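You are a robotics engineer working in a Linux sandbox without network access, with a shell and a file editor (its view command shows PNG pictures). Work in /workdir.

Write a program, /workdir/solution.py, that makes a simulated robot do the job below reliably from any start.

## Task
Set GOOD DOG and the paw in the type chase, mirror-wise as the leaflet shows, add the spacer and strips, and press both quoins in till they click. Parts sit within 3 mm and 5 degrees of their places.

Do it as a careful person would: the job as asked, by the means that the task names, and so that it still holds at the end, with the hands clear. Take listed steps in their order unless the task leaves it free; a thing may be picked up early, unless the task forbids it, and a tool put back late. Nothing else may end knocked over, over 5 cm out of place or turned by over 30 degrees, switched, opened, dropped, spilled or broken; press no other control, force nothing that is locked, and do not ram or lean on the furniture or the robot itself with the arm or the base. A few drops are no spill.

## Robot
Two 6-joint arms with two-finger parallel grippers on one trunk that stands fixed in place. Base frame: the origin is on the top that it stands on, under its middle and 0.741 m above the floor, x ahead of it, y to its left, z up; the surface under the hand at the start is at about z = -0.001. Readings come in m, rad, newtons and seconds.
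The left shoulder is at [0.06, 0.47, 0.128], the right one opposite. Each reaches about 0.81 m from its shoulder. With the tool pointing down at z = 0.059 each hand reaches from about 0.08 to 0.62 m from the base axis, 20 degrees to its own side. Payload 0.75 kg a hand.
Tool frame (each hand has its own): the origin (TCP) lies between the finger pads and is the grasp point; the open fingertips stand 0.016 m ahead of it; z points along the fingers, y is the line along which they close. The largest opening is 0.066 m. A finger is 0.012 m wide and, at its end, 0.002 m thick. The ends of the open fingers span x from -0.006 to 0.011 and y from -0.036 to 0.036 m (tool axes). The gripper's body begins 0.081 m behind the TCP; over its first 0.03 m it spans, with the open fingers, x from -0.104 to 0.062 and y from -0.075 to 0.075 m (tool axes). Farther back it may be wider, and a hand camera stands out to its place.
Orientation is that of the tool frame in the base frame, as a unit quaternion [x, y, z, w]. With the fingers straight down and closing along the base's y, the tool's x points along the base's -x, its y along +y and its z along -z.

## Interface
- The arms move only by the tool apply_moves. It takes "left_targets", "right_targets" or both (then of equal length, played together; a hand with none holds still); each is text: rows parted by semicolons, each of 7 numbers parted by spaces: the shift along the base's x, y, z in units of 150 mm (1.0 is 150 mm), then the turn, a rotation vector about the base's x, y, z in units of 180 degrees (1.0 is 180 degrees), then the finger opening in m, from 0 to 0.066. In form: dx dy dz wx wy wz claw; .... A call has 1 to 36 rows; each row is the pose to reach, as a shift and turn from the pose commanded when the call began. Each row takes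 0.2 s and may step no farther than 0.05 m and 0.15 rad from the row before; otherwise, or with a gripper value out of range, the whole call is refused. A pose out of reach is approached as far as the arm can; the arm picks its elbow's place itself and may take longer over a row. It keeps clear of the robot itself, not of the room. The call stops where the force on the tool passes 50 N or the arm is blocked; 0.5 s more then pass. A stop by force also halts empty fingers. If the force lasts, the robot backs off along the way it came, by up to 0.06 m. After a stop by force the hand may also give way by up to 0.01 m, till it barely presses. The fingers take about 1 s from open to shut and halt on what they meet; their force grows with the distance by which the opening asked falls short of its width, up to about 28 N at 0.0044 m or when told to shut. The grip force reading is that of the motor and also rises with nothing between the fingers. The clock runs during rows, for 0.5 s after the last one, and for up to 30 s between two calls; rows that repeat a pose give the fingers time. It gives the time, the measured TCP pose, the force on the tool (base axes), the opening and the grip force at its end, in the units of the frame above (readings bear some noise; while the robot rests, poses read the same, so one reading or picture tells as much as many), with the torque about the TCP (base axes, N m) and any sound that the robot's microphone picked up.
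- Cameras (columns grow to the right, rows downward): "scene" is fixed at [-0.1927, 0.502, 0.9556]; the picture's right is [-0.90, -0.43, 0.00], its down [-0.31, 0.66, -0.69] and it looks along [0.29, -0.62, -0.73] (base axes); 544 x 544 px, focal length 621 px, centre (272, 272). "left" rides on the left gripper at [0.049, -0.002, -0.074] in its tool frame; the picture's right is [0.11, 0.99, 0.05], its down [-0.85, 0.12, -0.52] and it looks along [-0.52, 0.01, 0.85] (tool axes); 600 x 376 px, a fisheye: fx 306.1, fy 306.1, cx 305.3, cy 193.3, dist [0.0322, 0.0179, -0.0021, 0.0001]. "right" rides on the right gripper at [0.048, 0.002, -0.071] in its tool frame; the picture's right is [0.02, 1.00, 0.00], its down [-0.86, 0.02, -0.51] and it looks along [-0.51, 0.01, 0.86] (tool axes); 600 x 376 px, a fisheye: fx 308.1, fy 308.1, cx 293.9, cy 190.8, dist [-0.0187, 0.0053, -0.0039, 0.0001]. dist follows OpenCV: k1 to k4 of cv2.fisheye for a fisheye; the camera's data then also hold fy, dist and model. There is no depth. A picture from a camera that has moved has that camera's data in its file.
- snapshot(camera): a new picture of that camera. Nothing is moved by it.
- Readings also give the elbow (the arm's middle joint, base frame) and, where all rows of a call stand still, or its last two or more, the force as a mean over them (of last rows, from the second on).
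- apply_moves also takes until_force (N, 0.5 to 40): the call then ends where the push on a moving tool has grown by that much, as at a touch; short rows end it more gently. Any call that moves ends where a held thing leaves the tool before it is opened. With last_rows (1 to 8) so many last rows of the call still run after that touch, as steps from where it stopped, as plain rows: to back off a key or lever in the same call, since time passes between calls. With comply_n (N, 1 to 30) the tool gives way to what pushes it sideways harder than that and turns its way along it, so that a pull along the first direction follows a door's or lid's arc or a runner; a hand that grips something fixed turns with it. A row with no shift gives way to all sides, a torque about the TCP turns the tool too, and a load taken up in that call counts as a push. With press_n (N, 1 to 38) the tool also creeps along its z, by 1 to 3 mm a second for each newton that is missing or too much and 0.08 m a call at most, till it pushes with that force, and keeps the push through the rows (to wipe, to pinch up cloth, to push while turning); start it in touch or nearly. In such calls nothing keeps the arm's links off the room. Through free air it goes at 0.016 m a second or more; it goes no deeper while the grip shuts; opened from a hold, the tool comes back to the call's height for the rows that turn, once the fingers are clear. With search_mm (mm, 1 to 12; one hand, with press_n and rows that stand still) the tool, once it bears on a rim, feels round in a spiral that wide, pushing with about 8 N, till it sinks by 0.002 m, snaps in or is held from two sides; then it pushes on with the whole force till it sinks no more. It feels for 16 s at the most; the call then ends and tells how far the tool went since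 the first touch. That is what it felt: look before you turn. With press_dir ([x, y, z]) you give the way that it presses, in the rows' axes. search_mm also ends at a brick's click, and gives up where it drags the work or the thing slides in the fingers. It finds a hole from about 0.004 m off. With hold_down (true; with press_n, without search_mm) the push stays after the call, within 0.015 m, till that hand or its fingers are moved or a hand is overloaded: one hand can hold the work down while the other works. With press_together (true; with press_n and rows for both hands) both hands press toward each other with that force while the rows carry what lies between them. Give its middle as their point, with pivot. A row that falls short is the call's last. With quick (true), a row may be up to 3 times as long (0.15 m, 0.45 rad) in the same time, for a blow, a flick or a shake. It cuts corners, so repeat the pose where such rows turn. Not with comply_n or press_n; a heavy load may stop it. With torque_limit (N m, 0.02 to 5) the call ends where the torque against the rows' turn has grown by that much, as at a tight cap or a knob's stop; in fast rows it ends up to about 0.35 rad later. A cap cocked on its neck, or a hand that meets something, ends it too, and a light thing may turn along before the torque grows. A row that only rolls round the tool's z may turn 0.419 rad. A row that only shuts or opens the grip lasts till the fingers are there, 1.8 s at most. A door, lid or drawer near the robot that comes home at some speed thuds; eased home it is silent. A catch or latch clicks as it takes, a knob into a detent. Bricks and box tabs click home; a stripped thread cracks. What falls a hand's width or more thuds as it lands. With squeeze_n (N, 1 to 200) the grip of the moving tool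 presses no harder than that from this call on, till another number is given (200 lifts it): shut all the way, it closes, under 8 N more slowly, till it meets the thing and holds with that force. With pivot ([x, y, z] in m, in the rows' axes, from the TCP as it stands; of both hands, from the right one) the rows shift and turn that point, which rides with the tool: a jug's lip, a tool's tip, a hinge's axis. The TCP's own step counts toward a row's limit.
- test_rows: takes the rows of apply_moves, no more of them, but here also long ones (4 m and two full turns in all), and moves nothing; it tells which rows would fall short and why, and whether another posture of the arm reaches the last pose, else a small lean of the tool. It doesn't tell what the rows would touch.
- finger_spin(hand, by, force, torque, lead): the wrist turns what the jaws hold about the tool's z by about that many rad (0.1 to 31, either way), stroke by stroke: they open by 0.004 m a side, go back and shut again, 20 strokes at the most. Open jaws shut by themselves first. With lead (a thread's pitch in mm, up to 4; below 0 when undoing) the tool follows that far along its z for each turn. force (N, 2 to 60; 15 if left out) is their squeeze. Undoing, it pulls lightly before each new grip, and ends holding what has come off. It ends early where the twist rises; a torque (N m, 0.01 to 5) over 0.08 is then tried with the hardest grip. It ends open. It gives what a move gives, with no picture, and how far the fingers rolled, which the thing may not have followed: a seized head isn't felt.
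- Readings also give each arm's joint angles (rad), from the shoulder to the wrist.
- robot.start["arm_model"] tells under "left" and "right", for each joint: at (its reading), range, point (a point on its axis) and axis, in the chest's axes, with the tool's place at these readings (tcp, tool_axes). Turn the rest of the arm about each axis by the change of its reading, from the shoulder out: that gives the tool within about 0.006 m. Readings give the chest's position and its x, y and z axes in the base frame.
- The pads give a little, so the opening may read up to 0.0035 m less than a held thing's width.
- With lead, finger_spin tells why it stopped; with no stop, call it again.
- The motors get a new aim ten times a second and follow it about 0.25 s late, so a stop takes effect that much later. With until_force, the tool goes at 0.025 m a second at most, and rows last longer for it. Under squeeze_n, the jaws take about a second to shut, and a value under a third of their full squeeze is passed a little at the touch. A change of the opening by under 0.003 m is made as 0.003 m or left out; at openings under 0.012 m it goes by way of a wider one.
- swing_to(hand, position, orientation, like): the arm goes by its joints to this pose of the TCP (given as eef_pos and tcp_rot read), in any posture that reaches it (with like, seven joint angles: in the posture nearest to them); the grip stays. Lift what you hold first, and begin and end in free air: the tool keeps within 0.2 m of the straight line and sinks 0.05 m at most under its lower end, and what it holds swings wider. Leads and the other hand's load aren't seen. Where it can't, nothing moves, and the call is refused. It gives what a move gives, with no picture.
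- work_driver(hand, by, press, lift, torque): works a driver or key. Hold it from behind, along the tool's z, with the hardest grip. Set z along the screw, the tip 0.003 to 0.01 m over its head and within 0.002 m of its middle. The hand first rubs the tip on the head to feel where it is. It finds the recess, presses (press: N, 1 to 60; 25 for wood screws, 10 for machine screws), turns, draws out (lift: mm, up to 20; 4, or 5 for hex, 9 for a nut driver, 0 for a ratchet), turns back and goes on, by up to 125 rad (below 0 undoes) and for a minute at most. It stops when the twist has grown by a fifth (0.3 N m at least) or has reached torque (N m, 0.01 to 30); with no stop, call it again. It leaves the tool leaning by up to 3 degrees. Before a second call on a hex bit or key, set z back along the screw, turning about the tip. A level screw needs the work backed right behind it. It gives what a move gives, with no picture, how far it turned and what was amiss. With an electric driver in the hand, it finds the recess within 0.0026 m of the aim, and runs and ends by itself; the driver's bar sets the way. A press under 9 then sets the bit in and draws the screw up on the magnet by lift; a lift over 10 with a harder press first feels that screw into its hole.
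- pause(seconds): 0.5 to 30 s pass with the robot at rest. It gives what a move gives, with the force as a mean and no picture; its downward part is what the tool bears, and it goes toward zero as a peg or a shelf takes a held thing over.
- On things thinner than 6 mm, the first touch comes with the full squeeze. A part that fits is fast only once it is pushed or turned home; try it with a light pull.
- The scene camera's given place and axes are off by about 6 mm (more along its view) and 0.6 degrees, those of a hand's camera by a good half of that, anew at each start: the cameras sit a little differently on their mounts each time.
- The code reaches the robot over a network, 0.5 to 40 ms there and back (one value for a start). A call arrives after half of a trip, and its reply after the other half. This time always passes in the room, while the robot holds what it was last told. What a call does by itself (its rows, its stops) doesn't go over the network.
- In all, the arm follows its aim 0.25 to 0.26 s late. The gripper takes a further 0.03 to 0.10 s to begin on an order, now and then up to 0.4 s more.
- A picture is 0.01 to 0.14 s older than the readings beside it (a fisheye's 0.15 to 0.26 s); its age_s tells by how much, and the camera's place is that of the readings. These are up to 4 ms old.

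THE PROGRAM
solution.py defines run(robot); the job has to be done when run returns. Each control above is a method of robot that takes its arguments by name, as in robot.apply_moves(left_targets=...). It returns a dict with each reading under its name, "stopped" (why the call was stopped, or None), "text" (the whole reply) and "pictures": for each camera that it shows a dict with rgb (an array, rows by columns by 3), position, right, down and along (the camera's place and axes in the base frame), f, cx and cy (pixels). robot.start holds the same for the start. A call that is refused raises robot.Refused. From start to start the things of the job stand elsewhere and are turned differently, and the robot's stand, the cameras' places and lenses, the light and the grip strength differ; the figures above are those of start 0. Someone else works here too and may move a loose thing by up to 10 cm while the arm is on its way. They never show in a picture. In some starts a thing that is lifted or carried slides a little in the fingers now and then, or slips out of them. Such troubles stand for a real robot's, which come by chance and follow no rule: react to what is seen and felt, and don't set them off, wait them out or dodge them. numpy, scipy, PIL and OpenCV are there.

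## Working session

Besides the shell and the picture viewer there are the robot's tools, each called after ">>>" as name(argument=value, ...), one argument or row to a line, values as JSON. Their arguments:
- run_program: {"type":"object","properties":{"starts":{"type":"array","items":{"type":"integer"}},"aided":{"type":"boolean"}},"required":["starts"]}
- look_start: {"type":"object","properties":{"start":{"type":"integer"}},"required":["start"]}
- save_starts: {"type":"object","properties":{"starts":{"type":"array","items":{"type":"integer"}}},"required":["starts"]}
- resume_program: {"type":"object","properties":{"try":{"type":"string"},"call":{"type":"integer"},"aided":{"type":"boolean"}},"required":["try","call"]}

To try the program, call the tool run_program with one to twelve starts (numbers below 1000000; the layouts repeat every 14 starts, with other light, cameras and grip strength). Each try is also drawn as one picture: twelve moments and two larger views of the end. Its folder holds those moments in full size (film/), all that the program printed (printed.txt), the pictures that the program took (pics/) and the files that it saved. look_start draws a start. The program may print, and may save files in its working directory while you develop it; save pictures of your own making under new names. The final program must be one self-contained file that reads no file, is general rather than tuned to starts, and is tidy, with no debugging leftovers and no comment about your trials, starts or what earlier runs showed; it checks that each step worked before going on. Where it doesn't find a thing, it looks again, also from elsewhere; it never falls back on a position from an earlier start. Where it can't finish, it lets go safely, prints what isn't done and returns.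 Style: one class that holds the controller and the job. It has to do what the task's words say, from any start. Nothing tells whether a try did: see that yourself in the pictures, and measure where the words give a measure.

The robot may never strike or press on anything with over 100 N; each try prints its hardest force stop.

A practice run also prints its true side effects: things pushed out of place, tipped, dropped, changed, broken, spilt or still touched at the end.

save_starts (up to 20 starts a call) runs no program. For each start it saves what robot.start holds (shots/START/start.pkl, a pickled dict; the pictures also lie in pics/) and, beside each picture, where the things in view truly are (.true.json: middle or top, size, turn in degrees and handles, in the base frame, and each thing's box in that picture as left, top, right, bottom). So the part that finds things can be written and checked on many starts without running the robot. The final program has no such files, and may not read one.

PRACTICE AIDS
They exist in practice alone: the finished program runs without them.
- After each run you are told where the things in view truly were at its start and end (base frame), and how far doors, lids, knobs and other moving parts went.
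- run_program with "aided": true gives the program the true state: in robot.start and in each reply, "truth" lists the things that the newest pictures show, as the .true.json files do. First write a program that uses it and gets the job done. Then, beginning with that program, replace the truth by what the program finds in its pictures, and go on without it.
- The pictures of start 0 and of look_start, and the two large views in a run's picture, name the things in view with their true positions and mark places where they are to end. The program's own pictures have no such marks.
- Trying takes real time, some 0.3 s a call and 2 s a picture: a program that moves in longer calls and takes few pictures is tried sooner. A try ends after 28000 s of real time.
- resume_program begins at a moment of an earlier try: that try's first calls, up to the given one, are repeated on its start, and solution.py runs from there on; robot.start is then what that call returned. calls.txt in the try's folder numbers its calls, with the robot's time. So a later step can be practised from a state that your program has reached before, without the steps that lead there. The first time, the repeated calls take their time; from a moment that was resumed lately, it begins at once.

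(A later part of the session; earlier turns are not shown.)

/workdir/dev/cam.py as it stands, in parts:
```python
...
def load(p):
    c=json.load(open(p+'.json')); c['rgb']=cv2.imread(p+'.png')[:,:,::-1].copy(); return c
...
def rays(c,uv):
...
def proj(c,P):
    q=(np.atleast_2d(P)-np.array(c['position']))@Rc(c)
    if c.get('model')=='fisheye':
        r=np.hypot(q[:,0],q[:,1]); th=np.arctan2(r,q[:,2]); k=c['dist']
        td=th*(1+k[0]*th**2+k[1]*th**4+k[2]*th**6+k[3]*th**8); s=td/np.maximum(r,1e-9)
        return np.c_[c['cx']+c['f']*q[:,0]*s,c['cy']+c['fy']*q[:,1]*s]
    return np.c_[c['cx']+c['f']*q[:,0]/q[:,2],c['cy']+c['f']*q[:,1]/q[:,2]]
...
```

```bash
cd /workdir; ls runs/003_start0 runs/003_start0/pics | head -30; head -5 runs/003_start0/calls.txt | cut -c1-200; python3 -c "
import cv2,numpy as np,glob
fs=sorted(glob.glob('runs/003_start0/pics/*right.png')); print(fs)
ims=[cv2.imread(f)[::-1,::-1] for f in fs]
ims=ims[-19:]
cv2.imwrite('v/a.png',np.vstack([np.hstack(ims[j*4:j*4+3][::-1]) for j in range(3)]))
ims=ims[12:]+[ims[0]*0]*2
cv2.imwrite('v/b.png',np.vstack([np.hstack(ims[j*3:j*3+3]) for j in range(3)]))
"
```

```text
runs/003_start0:
calls.txt
film
film.png
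pics
printed.txt
solution.py

runs/003_start0/pics:
000_left.json
000_left.png
000_right.json
000_right.png
000_scene.json
000_scene.png
002_right.json
002_right.png
004_right.json
004_right.png
007_right.json
007_right.png
009_right.json
009_right.png
011_right.json
011_right.png
014_right.json
014_right.png
016_right.json
016_right.png
018_right.json
1 2.5 s apply_moves
2 2.5 s snapshot
3 4.3 s apply_moves
4 4.3 s snapshot
5 5.8 s apply_moves
['runs/003_start0/pics/000_right.png', 'runs/003_start0/pics/002_right.png', 'runs/003_start0/pics/004_right.png', 'runs/003_start0/pics/007_right.png', 'runs/003_start0/pics/009_right.png', 'runs/003_start0/pics/011_right.png', 'runs/003_start0/pics/014_right.png', 'runs/003_start0/pics/016_right.png', 'runs/003_start0/pics/018_right.png', 'runs/003_start0/pics/021_right.png', 'runs/003_start0/pics/023_right.png', 'runs/003_start0/pics/025_right.png', 'runs/003_start0/pics/027_right.png', 'runs/003_start0/pics/030_right.png', 'runs/003_start0/pics/032_right.png', 'runs/003_start0/pics/034_right.png', 'runs/003_start0/pics/036_right.png', 'runs/003_start0/pics/039_right.png', 'runs/003_start0/pics/041_right.png', 'runs/003_start0/pics/045_right.png']
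```

View /workdir/v/a.png

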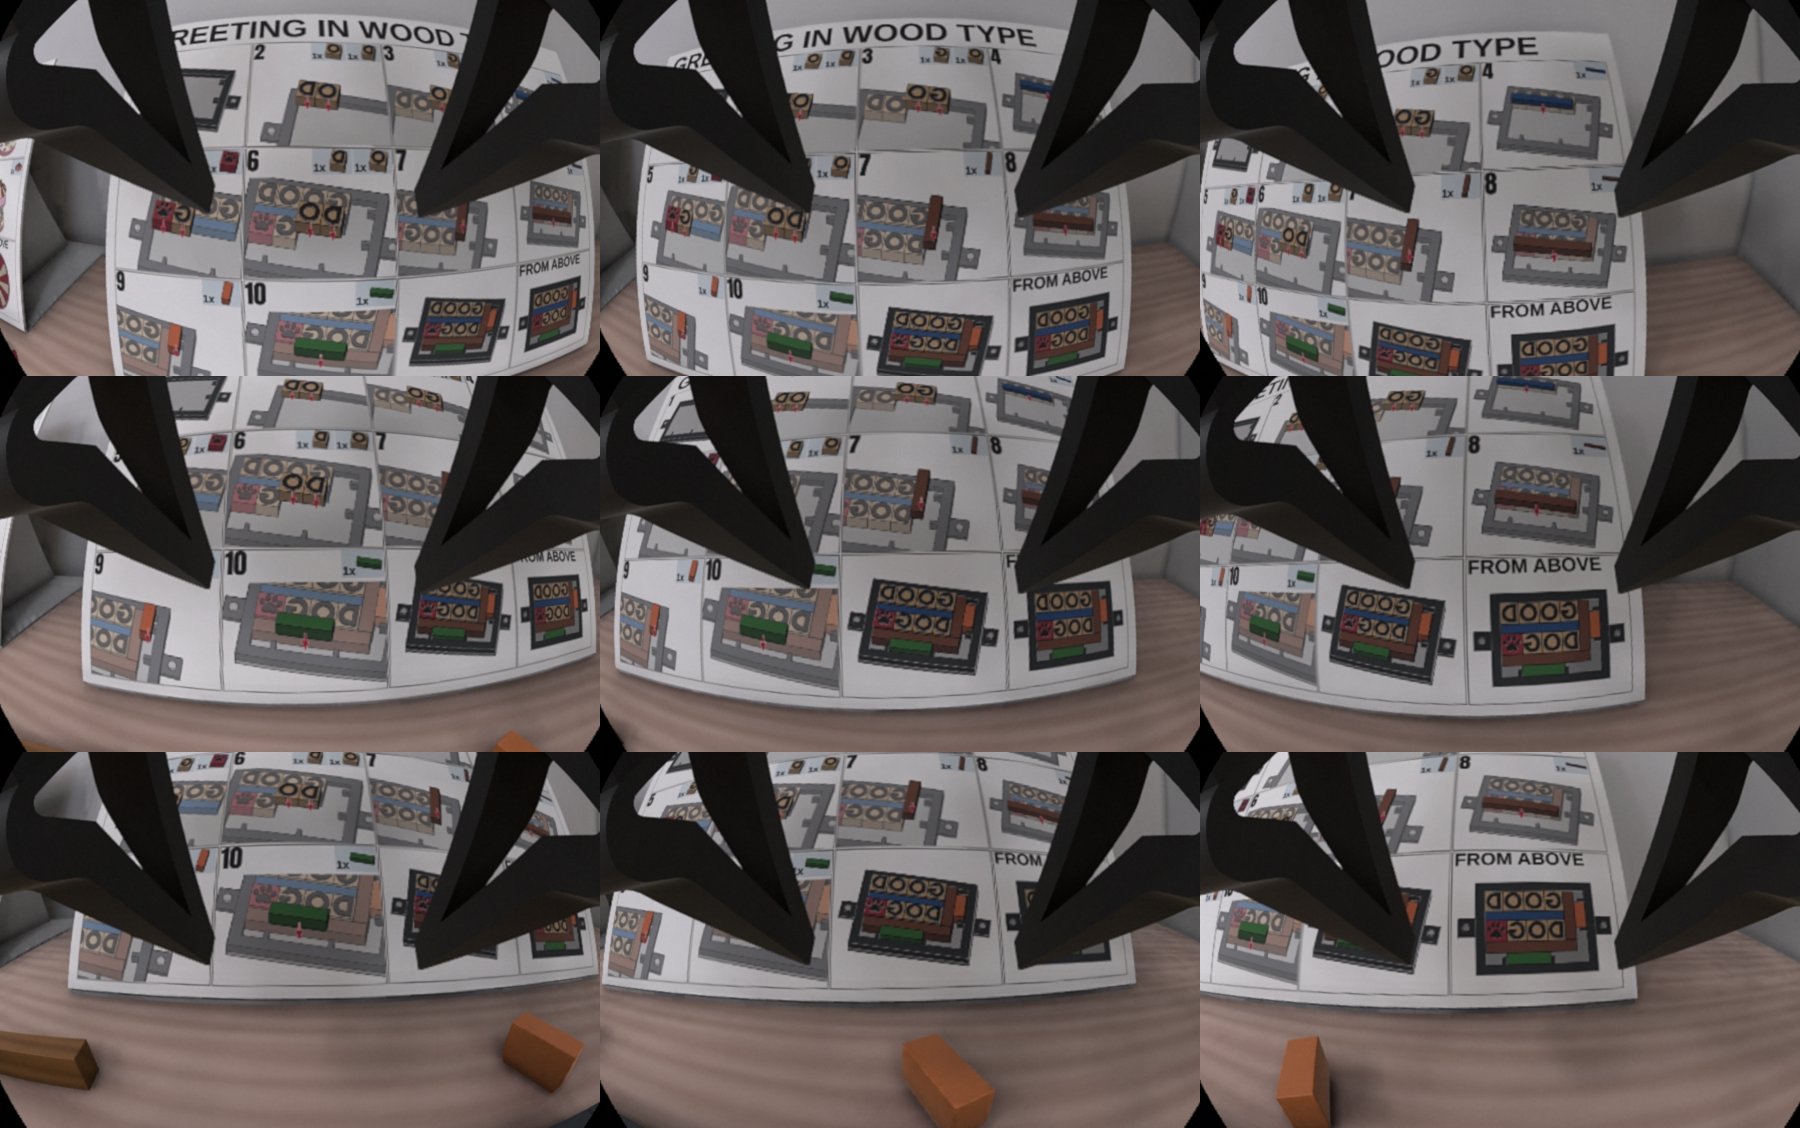

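View /workdir/v/b.png

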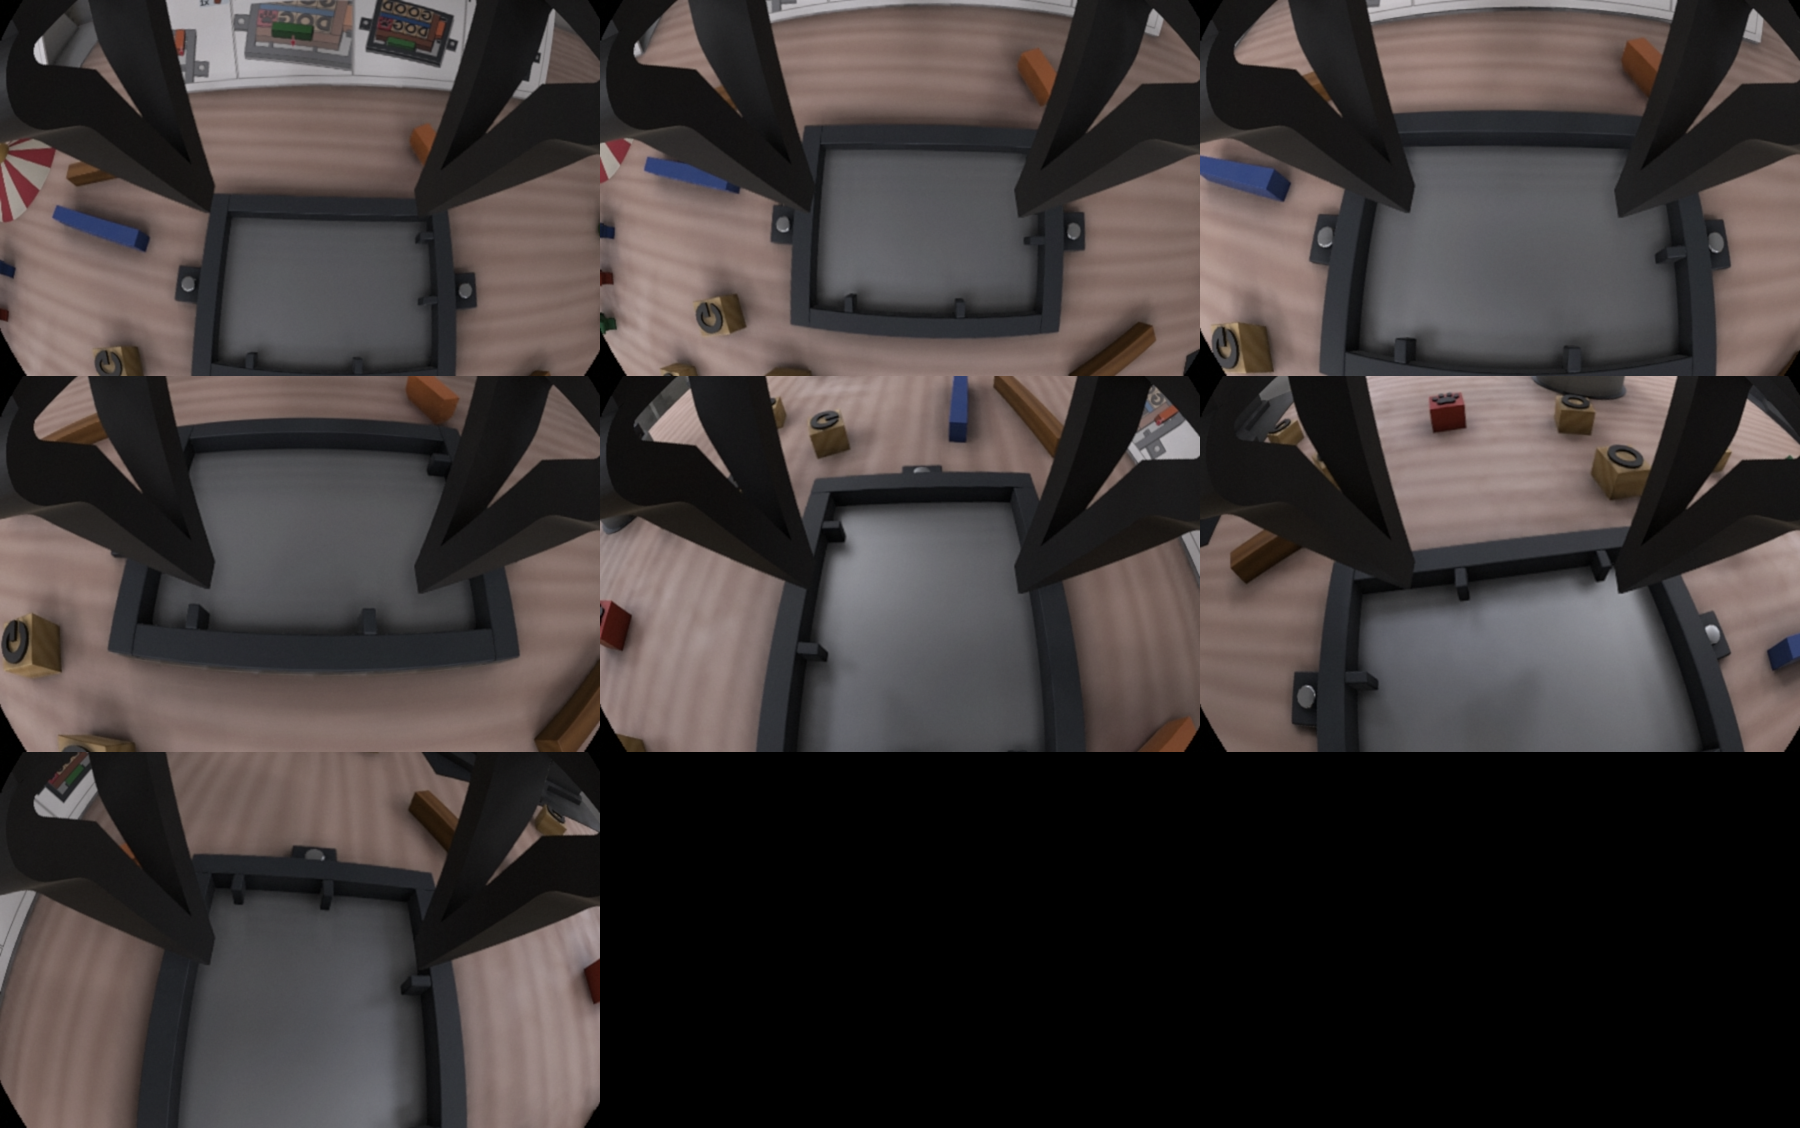

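```bash
cd /workdir/dev; cat > leaf.py <<'E'
from cam import *
def view(c,uv,fov,n=(700,560),normal=(np.cos(.5),0,-np.sin(.5))):
    d=rays(c,[[599-uv[0],375-uv[1]]])[0]; nn=np.array(normal)
    r=np.cross(nn,[0,0,1]); r/=np.linalg.norm(r); dn=np.cross(nn,r)
    x,y=np.meshgrid(np.linspace(-1,1,n[0])*fov,np.linspace(-1,1,n[1])*fov*n[1]/n[0])
    P=np.array(c['position'])+d+x.reshape(-1,1)*r+y.reshape(-1,1)*dn
    m=proj(c,P).reshape(n[1],n[0],2).astype(np.float32)
    im=cv2.remap(c['rgb'],m,None,cv2.INTER_CUBIC)
    return np.clip(255*(im/170.)**0.7,0,255).astype(np.uint8)[:,:,::-1]
L=lambda k:load('../runs/003_start0/pics/%03d_right'%k)
a=view(L(21),(335,175),0.3); b=view(L(23),(315,165),0.3); c=view(L(16),(305,245),.33); d=view(L(16),(150,245),.28)
cv2.imwrite('../v/a.png',np.vstack([np.hstack([a,b]),np.hstack([c,d])]))
n=(500,400)
ims=[view(L(7),(315,95),.25,n),view(L(4),(325,95),.25,n),view(L(2),(345,115),.25,n),view(L(7),(180,215),.25,n),view(L(16),(305,115),.28,n),view(L(14),(320,115),.28,n)]
cv2.imwrite('../v/b.png',np.vstack([np.hstack(ims[:3]),np.hstack(ims[3:])]))
E
python3 leaf.py
```

```text
(no output)
```

View /workdir/v/a.png

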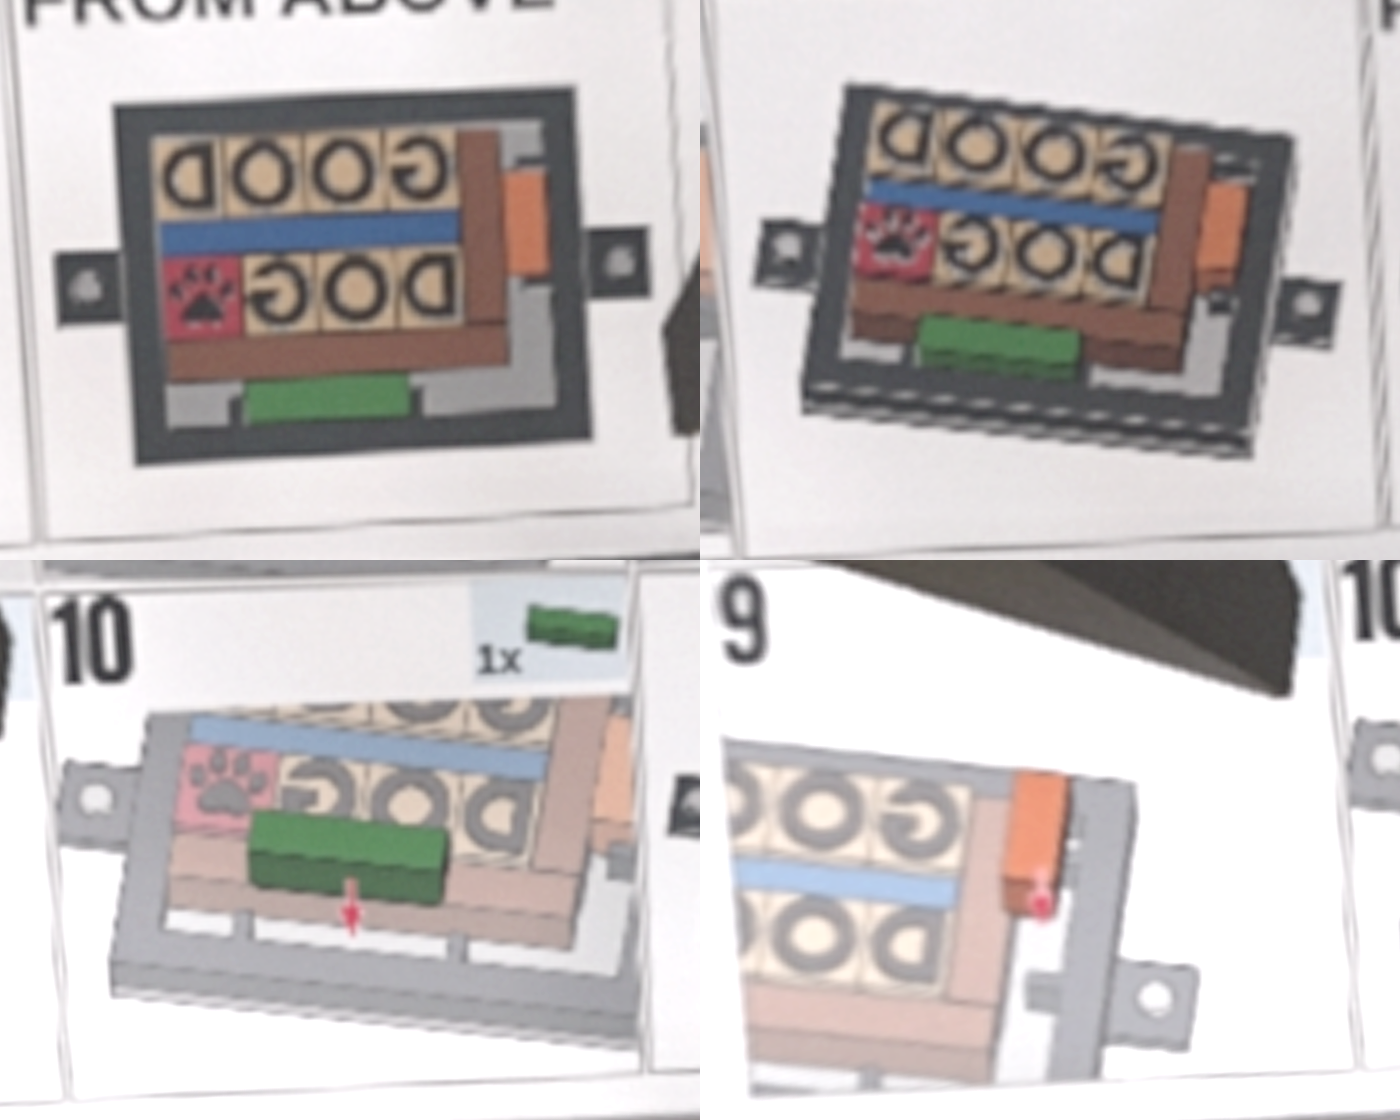

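View /workdir/v/b.png

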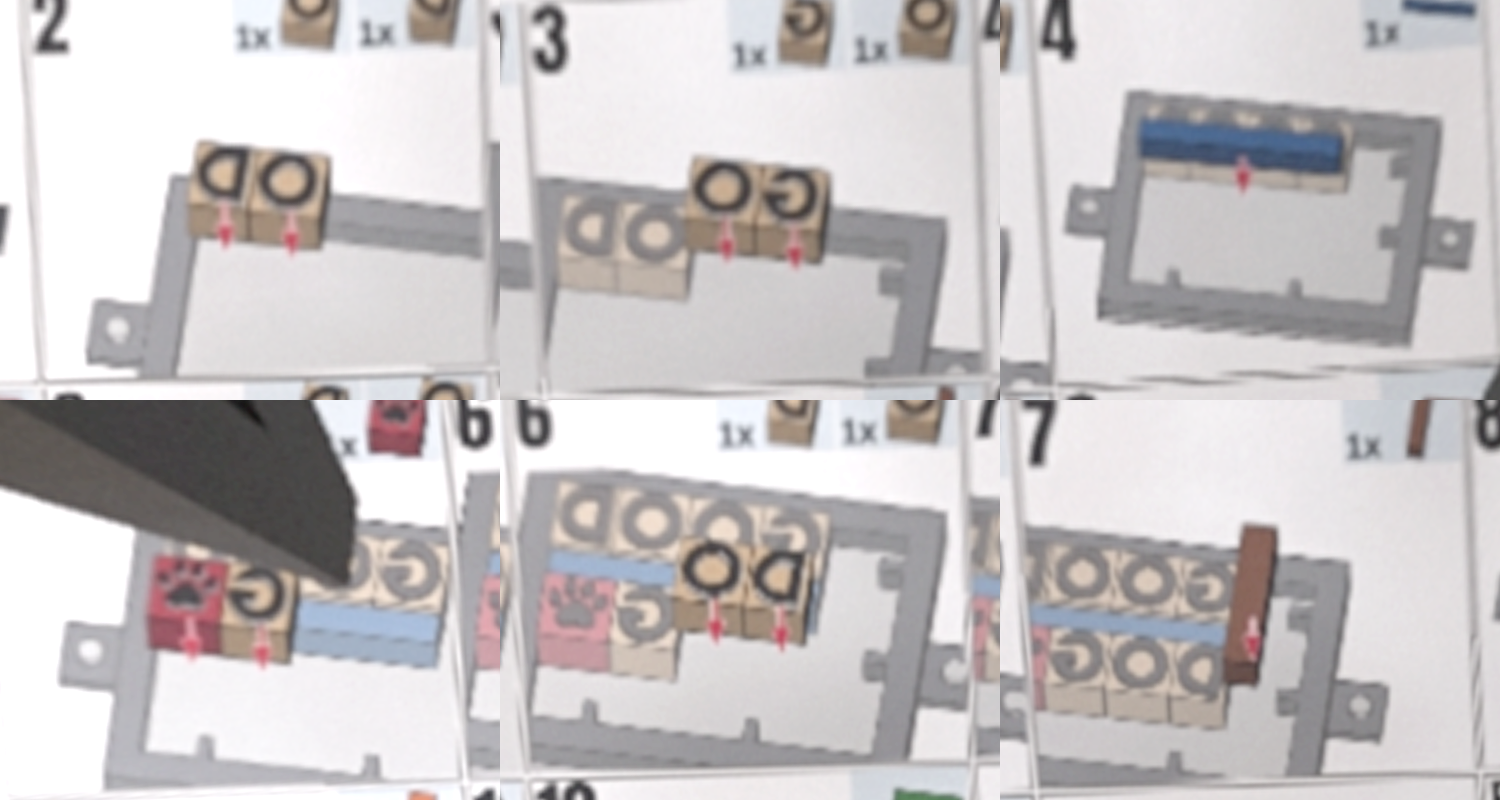

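View /workdir/runs/003_start0/film.png

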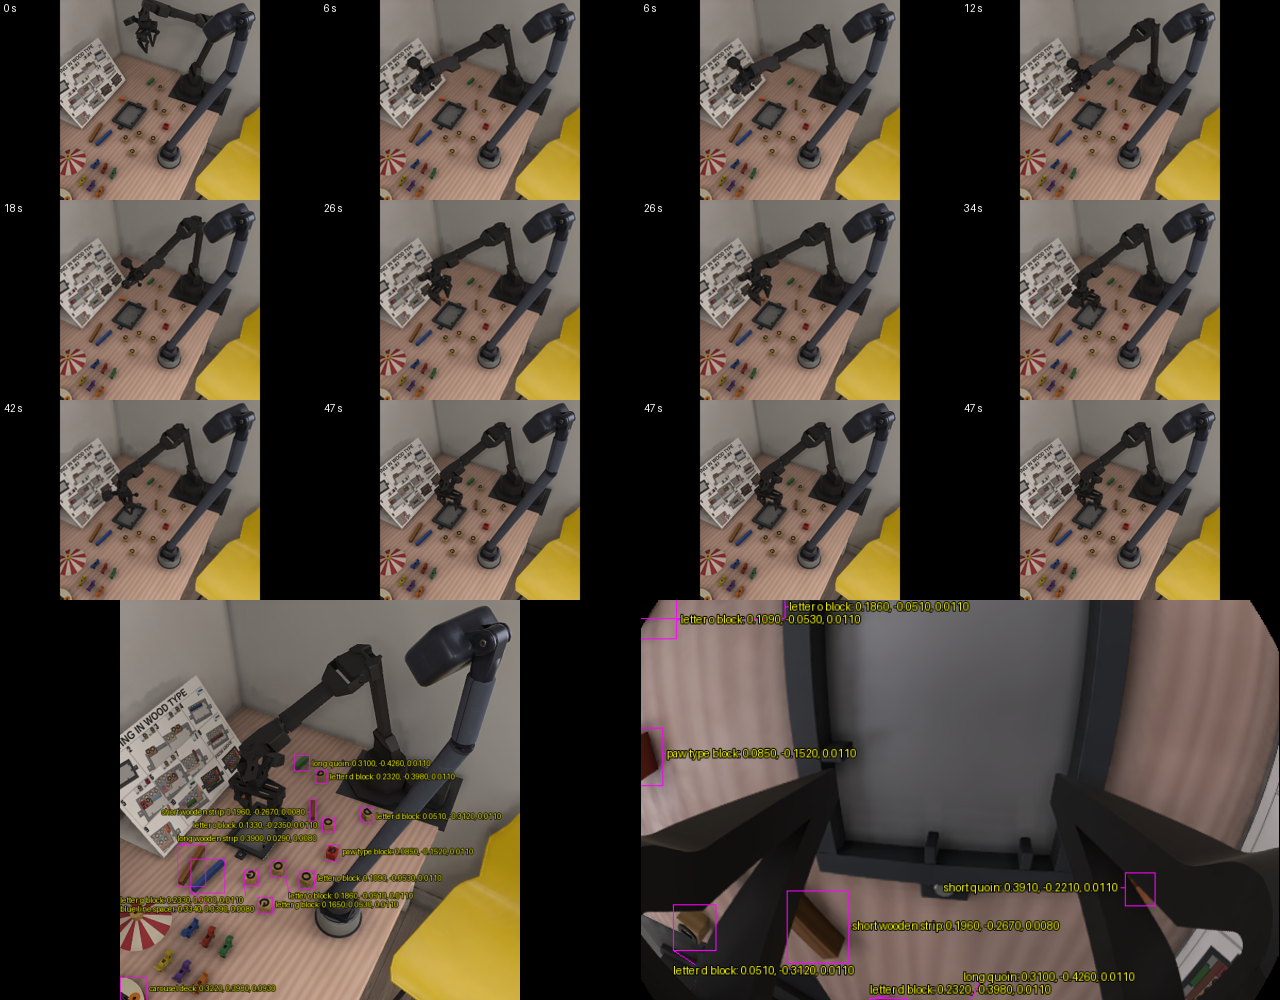

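```bash
cd /workdir; cat > solution.py <<'E'
import numpy as np, pickle
from scipy.spatial.transform import Rotation as Ro
DOWN=Ro.from_quat([0,1,0,0])
def ori(yaw,pitch=0): return Ro.from_euler('z',yaw,degrees=True)*Ro.from_euler('y',-pitch,degrees=True)*DOWN
class C:
    def __init__(s,robot):
        s.r=robot; s.last=robot.start; s.log=[]
        s.p=np.array(s.last['right_eef_pos']); s.a=np.zeros(2); s.w=0.066
    def go(s,p,yaw,pitch=0,w=None,hold=2,**k):
        if w is not None: s.w=w
        d=np.array(p)-s.p; a=np.array([yaw,pitch],float)
        n=int(max(1,np.ceil(np.linalg.norm(d)/0.03),np.ceil(np.radians(np.linalg.norm(a-s.a))/0.14)))
        if n>30:
            s.go(s.p+d/2,*(s.a+a)/2); return s.go(p,yaw,pitch)
        rows=[' '.join('%.6f'%v for v in [*(d*t/0.15),*((ori(*(s.a+(a-s.a)*t))*ori(*s.a).inv()).as_rotvec()/np.pi),s.w]) for t in list(np.arange(1,n+1)/n)+[1]*hold]
        s.last=s.r.apply_moves(right_targets=';'.join(rows),**k)
        s.p=np.array(p,float); s.a=a
        if s.last['stopped'] or np.linalg.norm(s.p-s.last['right_eef_pos'])>0.015: print(p,a,s.last['stopped'],s.last['right_eef_pos'])
    def snap(s,tag):
        r=s.r.snapshot(camera='right')
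        s.log.append(dict(tag=tag,pic=r['pictures']['right'],truth=r.get('truth'),cmd=(s.p,s.a,s.w),read={k:v for k,v in s.last.items() if k.startswith('right')}))
def run(robot):
    c=C(robot)
    T=robot.start['truth']; T=T['things'] if isinstance(T,dict) else T
    print(len(T), T[0])
    c.snap('start')
    ch=np.array([0.293,-0.14,0])
    for h in (0.22,0.12):
      for yaw in ((-90,-45,0,45,90,135,180) if h>0.2 else (180,135,90,45,0,-45,-90)):
        f=np.array([np.cos(np.radians(yaw)),np.sin(np.radians(yaw)),0])
        c.go(ch+[0,0,h]-f*(0.03 if h>0.2 else 0.01),yaw); c.snap('chase')
    c.go(ch+[-0.01,0,0.06],0)
    for w in (0.066,0.05,0.035,0.026,0.014,0.0):
        c.go(c.p,0,w=w,hold=6); c.snap('finger')
    c.go(c.p,0,w=0.066,hold=6)
    for i,yaws in ((1,(0,60,130)),(5,(110,40,-20)),(4,(0,60,130)),(9,(110,40,-20)),(7,(-90,0,90)),(12,(80,0,-60)),(11,(-70,70,130,190))):
        t=T[i]
        for yaw in yaws:
            f=np.array([np.cos(np.radians(yaw)),np.sin(np.radians(yaw)),0])
            p=np.array(t['centre'])*[1,1,0]+f*0.012
            if yaw==yaws[0]: c.go(c.p*[1,1,0]+[0,0,0.08],*c.a); c.go(p+[0,0,0.08],yaw)
            c.go(p+[0,0,0.06],yaw); c.snap(t['name'])
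    pickle.dump((c.log,T,robot.start['arm_model']),open('log.pkl','wb'))
E
```

```text
(no output)
```

>>> run_program(
  starts=[0],
  aided=true,
)

```text
start 0: the program ran to its end; ended at 122 s after 101 calls; force stops 0; side effects: none; picture: runs/004_start0/film.png
truly, at the start (base frame, m): letter d block middle [0.051, -0.312, 0.011], turned -123.0 degrees; letter o block middle [0.186, -0.051, 0.011], turned 4.0 degrees; letter o block middle [0.133, -0.235, 0.011], turned 125.0 degrees; letter g block middle [0.165, 0.053, 0.011], turned -81.0 degrees; paw type block middle [0.085, -0.152, 0.011], turned 91.0 degrees; letter g block middle [0.233, 0.0, 0.011], turned -164.0 degrees; letter o block middle [0.109, -0.053, 0.011], turned -102.0 degrees; letter d block middle [0.232, -0.398, 0.011], turned -2.0 degrees; blue line spacer middle [0.334, 0.039, 0.008], turned -100.0 degrees; short wooden strip middle [0.196, -0.267, 0.008], turned -66.0 degrees; long wooden strip middle [0.39, 0.029, 0.008], turned -82.0 degrees; short quoin middle [0.391, -0.221, 0.011], turned -68.0 degrees; long quoin middle [0.31, -0.426, 0.011], turned -102.0 degrees; carousel deck middle [0.322, 0.398, 0.093], turned -93.0 degrees; carousel ceiling middle [0.431, 0.577, 0.015], turned -93.0 degrees; carousel pole middle [0.243, 0.55, 0.061], turned -93.0 degrees
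truly, at the end (base frame, m): letter d block middle [0.051, -0.312, 0.011], turned -123.0 degrees; letter o block middle [0.152, -0.115, 0.011], turned 1.0 degrees; letter o block middle [0.133, -0.235, 0.011], turned 125.0 degrees; letter g block middle [0.165, 0.053, 0.011], turned -81.0 degrees; paw type block middle [0.085, -0.152, 0.011], turned 91.0 degrees; letter g block middle [0.233, 0.0, 0.011], turned -164.0 degrees; letter o block middle [0.109, -0.053, 0.011], turned -102.0 degrees; letter d block middle [0.232, -0.398, 0.011], turned -2.0 degrees; blue line spacer middle [0.334, 0.039, 0.008], turned -100.0 degrees; short wooden strip middle [0.196, -0.267, 0.008], turned -66.0 degrees; long wooden strip middle [0.39, 0.029, 0.008], turned -82.0 degrees; short quoin middle [0.391, -0.221, 0.011], turned -68.0 degrees; long quoin middle [0.31, -0.426, 0.011], turned -102.0 degrees; leaflet middle [0.562, -0.171, 0.132], turned -91.0 degrees; carousel deck middle [0.322, 0.398, 0.093], turned -93.0 degrees; carousel ceiling middle [0.431, 0.577, 0.015], turned -93.0 degrees
16 {'name': 'letter d block', 'centre': [0.051, -0.312, 0.011], 'size': [0.023, 0.027, 0.024], 'yaw': -123.0, 'tilt': 0, 'foot_top_z': [-0.001, 0.023]}
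[ 0.17828655 -0.04180747  0.08      ] [130.   0.] None [0.1754, -0.0467, 0.0646]
[ 0.24427631 -0.00410424  0.08      ] [-20.   0.] None [0.242, -0.0073, 0.0622]
```

```bash
cd /workdir/dev; cat > t.py <<'E'
from cam import *
import pickle
log,T,am=pickle.load(open('../runs/004_start0/log.pkl','rb'))
def br(im): return np.clip(255*(im/200.)**0.7,0,255).astype(np.uint8)[::-1,::-1,::-1]
ims=[cv2.resize(br(l['pic']['rgb'])[170:370,205:405],None,fx=1.6,fy=1.6,interpolation=cv2.INTER_CUBIC) for l in log[24:]]
ims+=[ims[0]*0]
cv2.imwrite('../v/a.png',np.vstack([np.hstack(ims[j*5:j*5+5]) for j in range(4)]))
ims=[br(l['pic']['rgb']) for l in log[15:21]]
cv2.imwrite('../v/b.png',np.vstack([np.hstack(ims[j*3:j*3+3]) for j in range(2)]))
for l in log[15:21]: print(l['read']['right_width'],l['read']['right_grip_force'],l['read']['right_eef_pos'])
print([t for t in log[-1]['truth'] if 'leaf' in t['name']], set(t['name'] for l in log for t in l['truth']))
E
python3 t.py
```

```text
0.0659 0.1 [0.2818, -0.1423, 0.0621]
0.05 0.0 [0.2812, -0.1419, 0.0619]
0.035 0.0 [0.2817, -0.1422, 0.0619]
0.026 0.0 [0.2818, -0.1422, 0.0615]
0.014 0.1 [0.2808, -0.1417, 0.0613]
0.0 22.0 [0.2813, -0.1421, 0.0613]
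[{'name': 'leaflet', 'centre': [0.562, -0.171, 0.132], 'size': [0.419, 0.192, 0.265], 'yaw': -91.0, 'tilt': 0, 'foot_top_z': [-0.001, 0.264]}] {'red card dog', 'leaflet', 'letter g block', 'carousel ceiling', 'letter o block', 'carousel deck', 'blue card dog', 'long quoin', 'short quoin', 'paw type block', 'carousel pole', 'short wooden strip', 'green card dog', 'letter d block', 'blue line spacer', 'long wooden strip'}
```

View /workdir/v/a.png

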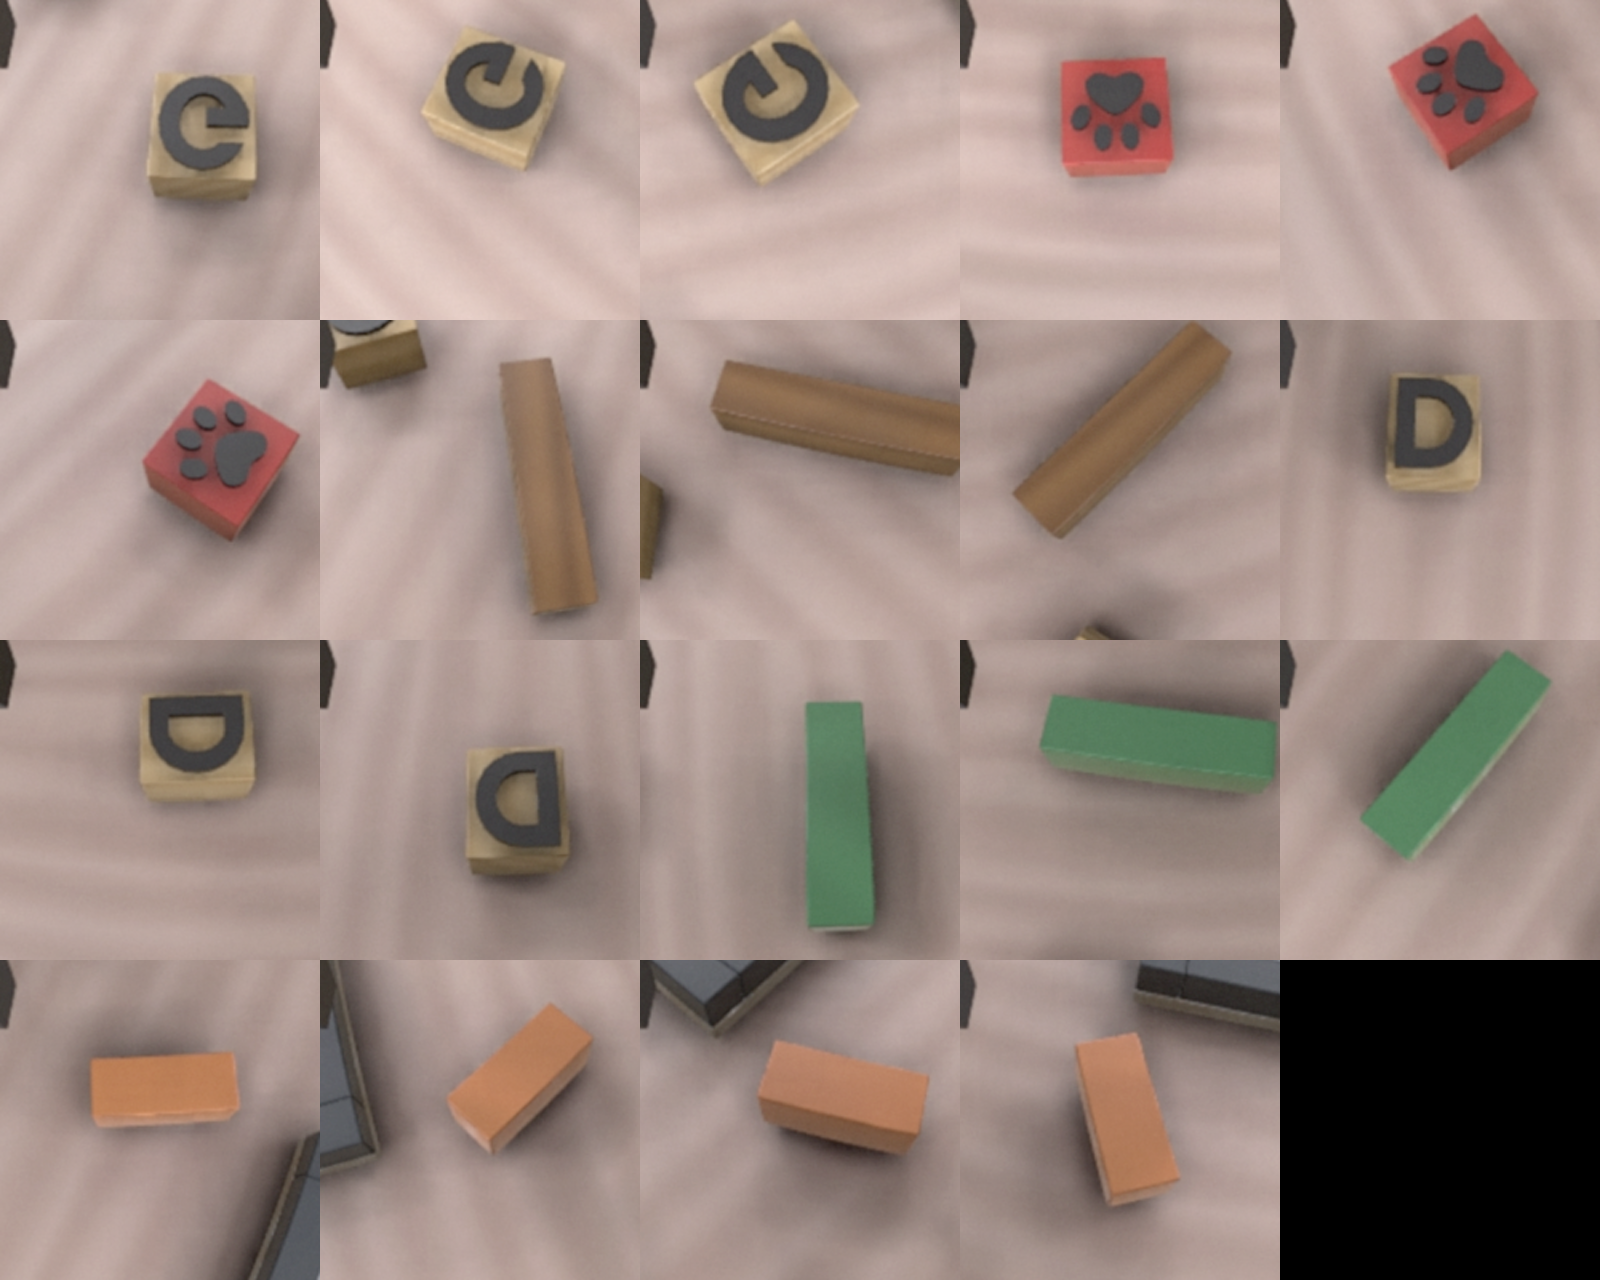

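View /workdir/v/b.png

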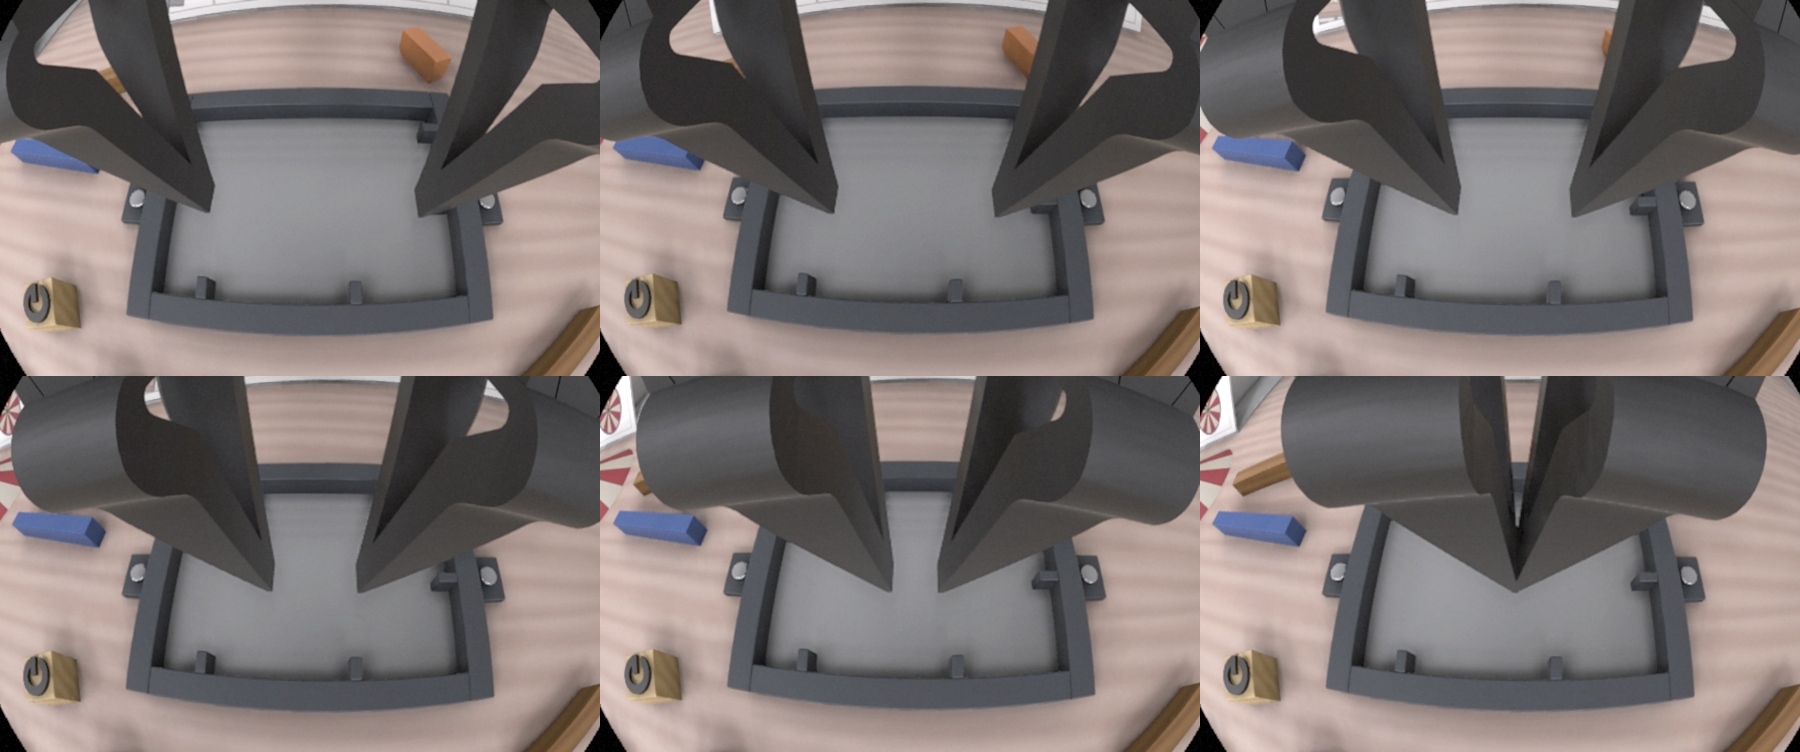

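```bash
cd /workdir/dev; cat > t.py <<'E'
from cam import *
import pickle
log,T,am=pickle.load(open('../runs/004_start0/log.pkl','rb'))
def br(im): return np.clip(255*(im/170.)**0.6,0,255).astype(np.uint8)[::-1,::-1,::-1]
ims=[cv2.resize(br(log[i]['pic']['rgb'])[140:376,160:480],None,fx=2.5,fy=2.5,interpolation=cv2.INTER_CUBIC) for i in (9,13)]
L=lambda k:load('../runs/003_start0/pics/%03d_right'%k)['rgb']
ims+=[cv2.resize(br(L(k))[y:y+236,x:x+320],None,fx=2.5,fy=2.5,interpolation=cv2.INTER_CUBIC) for k,x,y in ((36,240,100),(41,60,140))]
cv2.imwrite('../v/a.png',np.vstack([np.hstack(ims[:2]),np.hstack(ims[2:])]))
E
python3 t.py; python3 -c "import torch" ; python3 -c "import cv2,scipy,numpy;print(cv2.__version__,scipy.__version__,numpy.__version__)"; python3 -c "import matplotlib"
```

```text
4.12.0 1.16.1 2.3.5Traceback (most recent call last):
  File "<string>", line 1, in <module>
    import torch
ModuleNotFoundError: No module named 'torch'
Traceback (most recent call last):
  File "<string>", line 1, in <module>
    import matplotlib
ModuleNotFoundError: No module named 'matplotlib'
```

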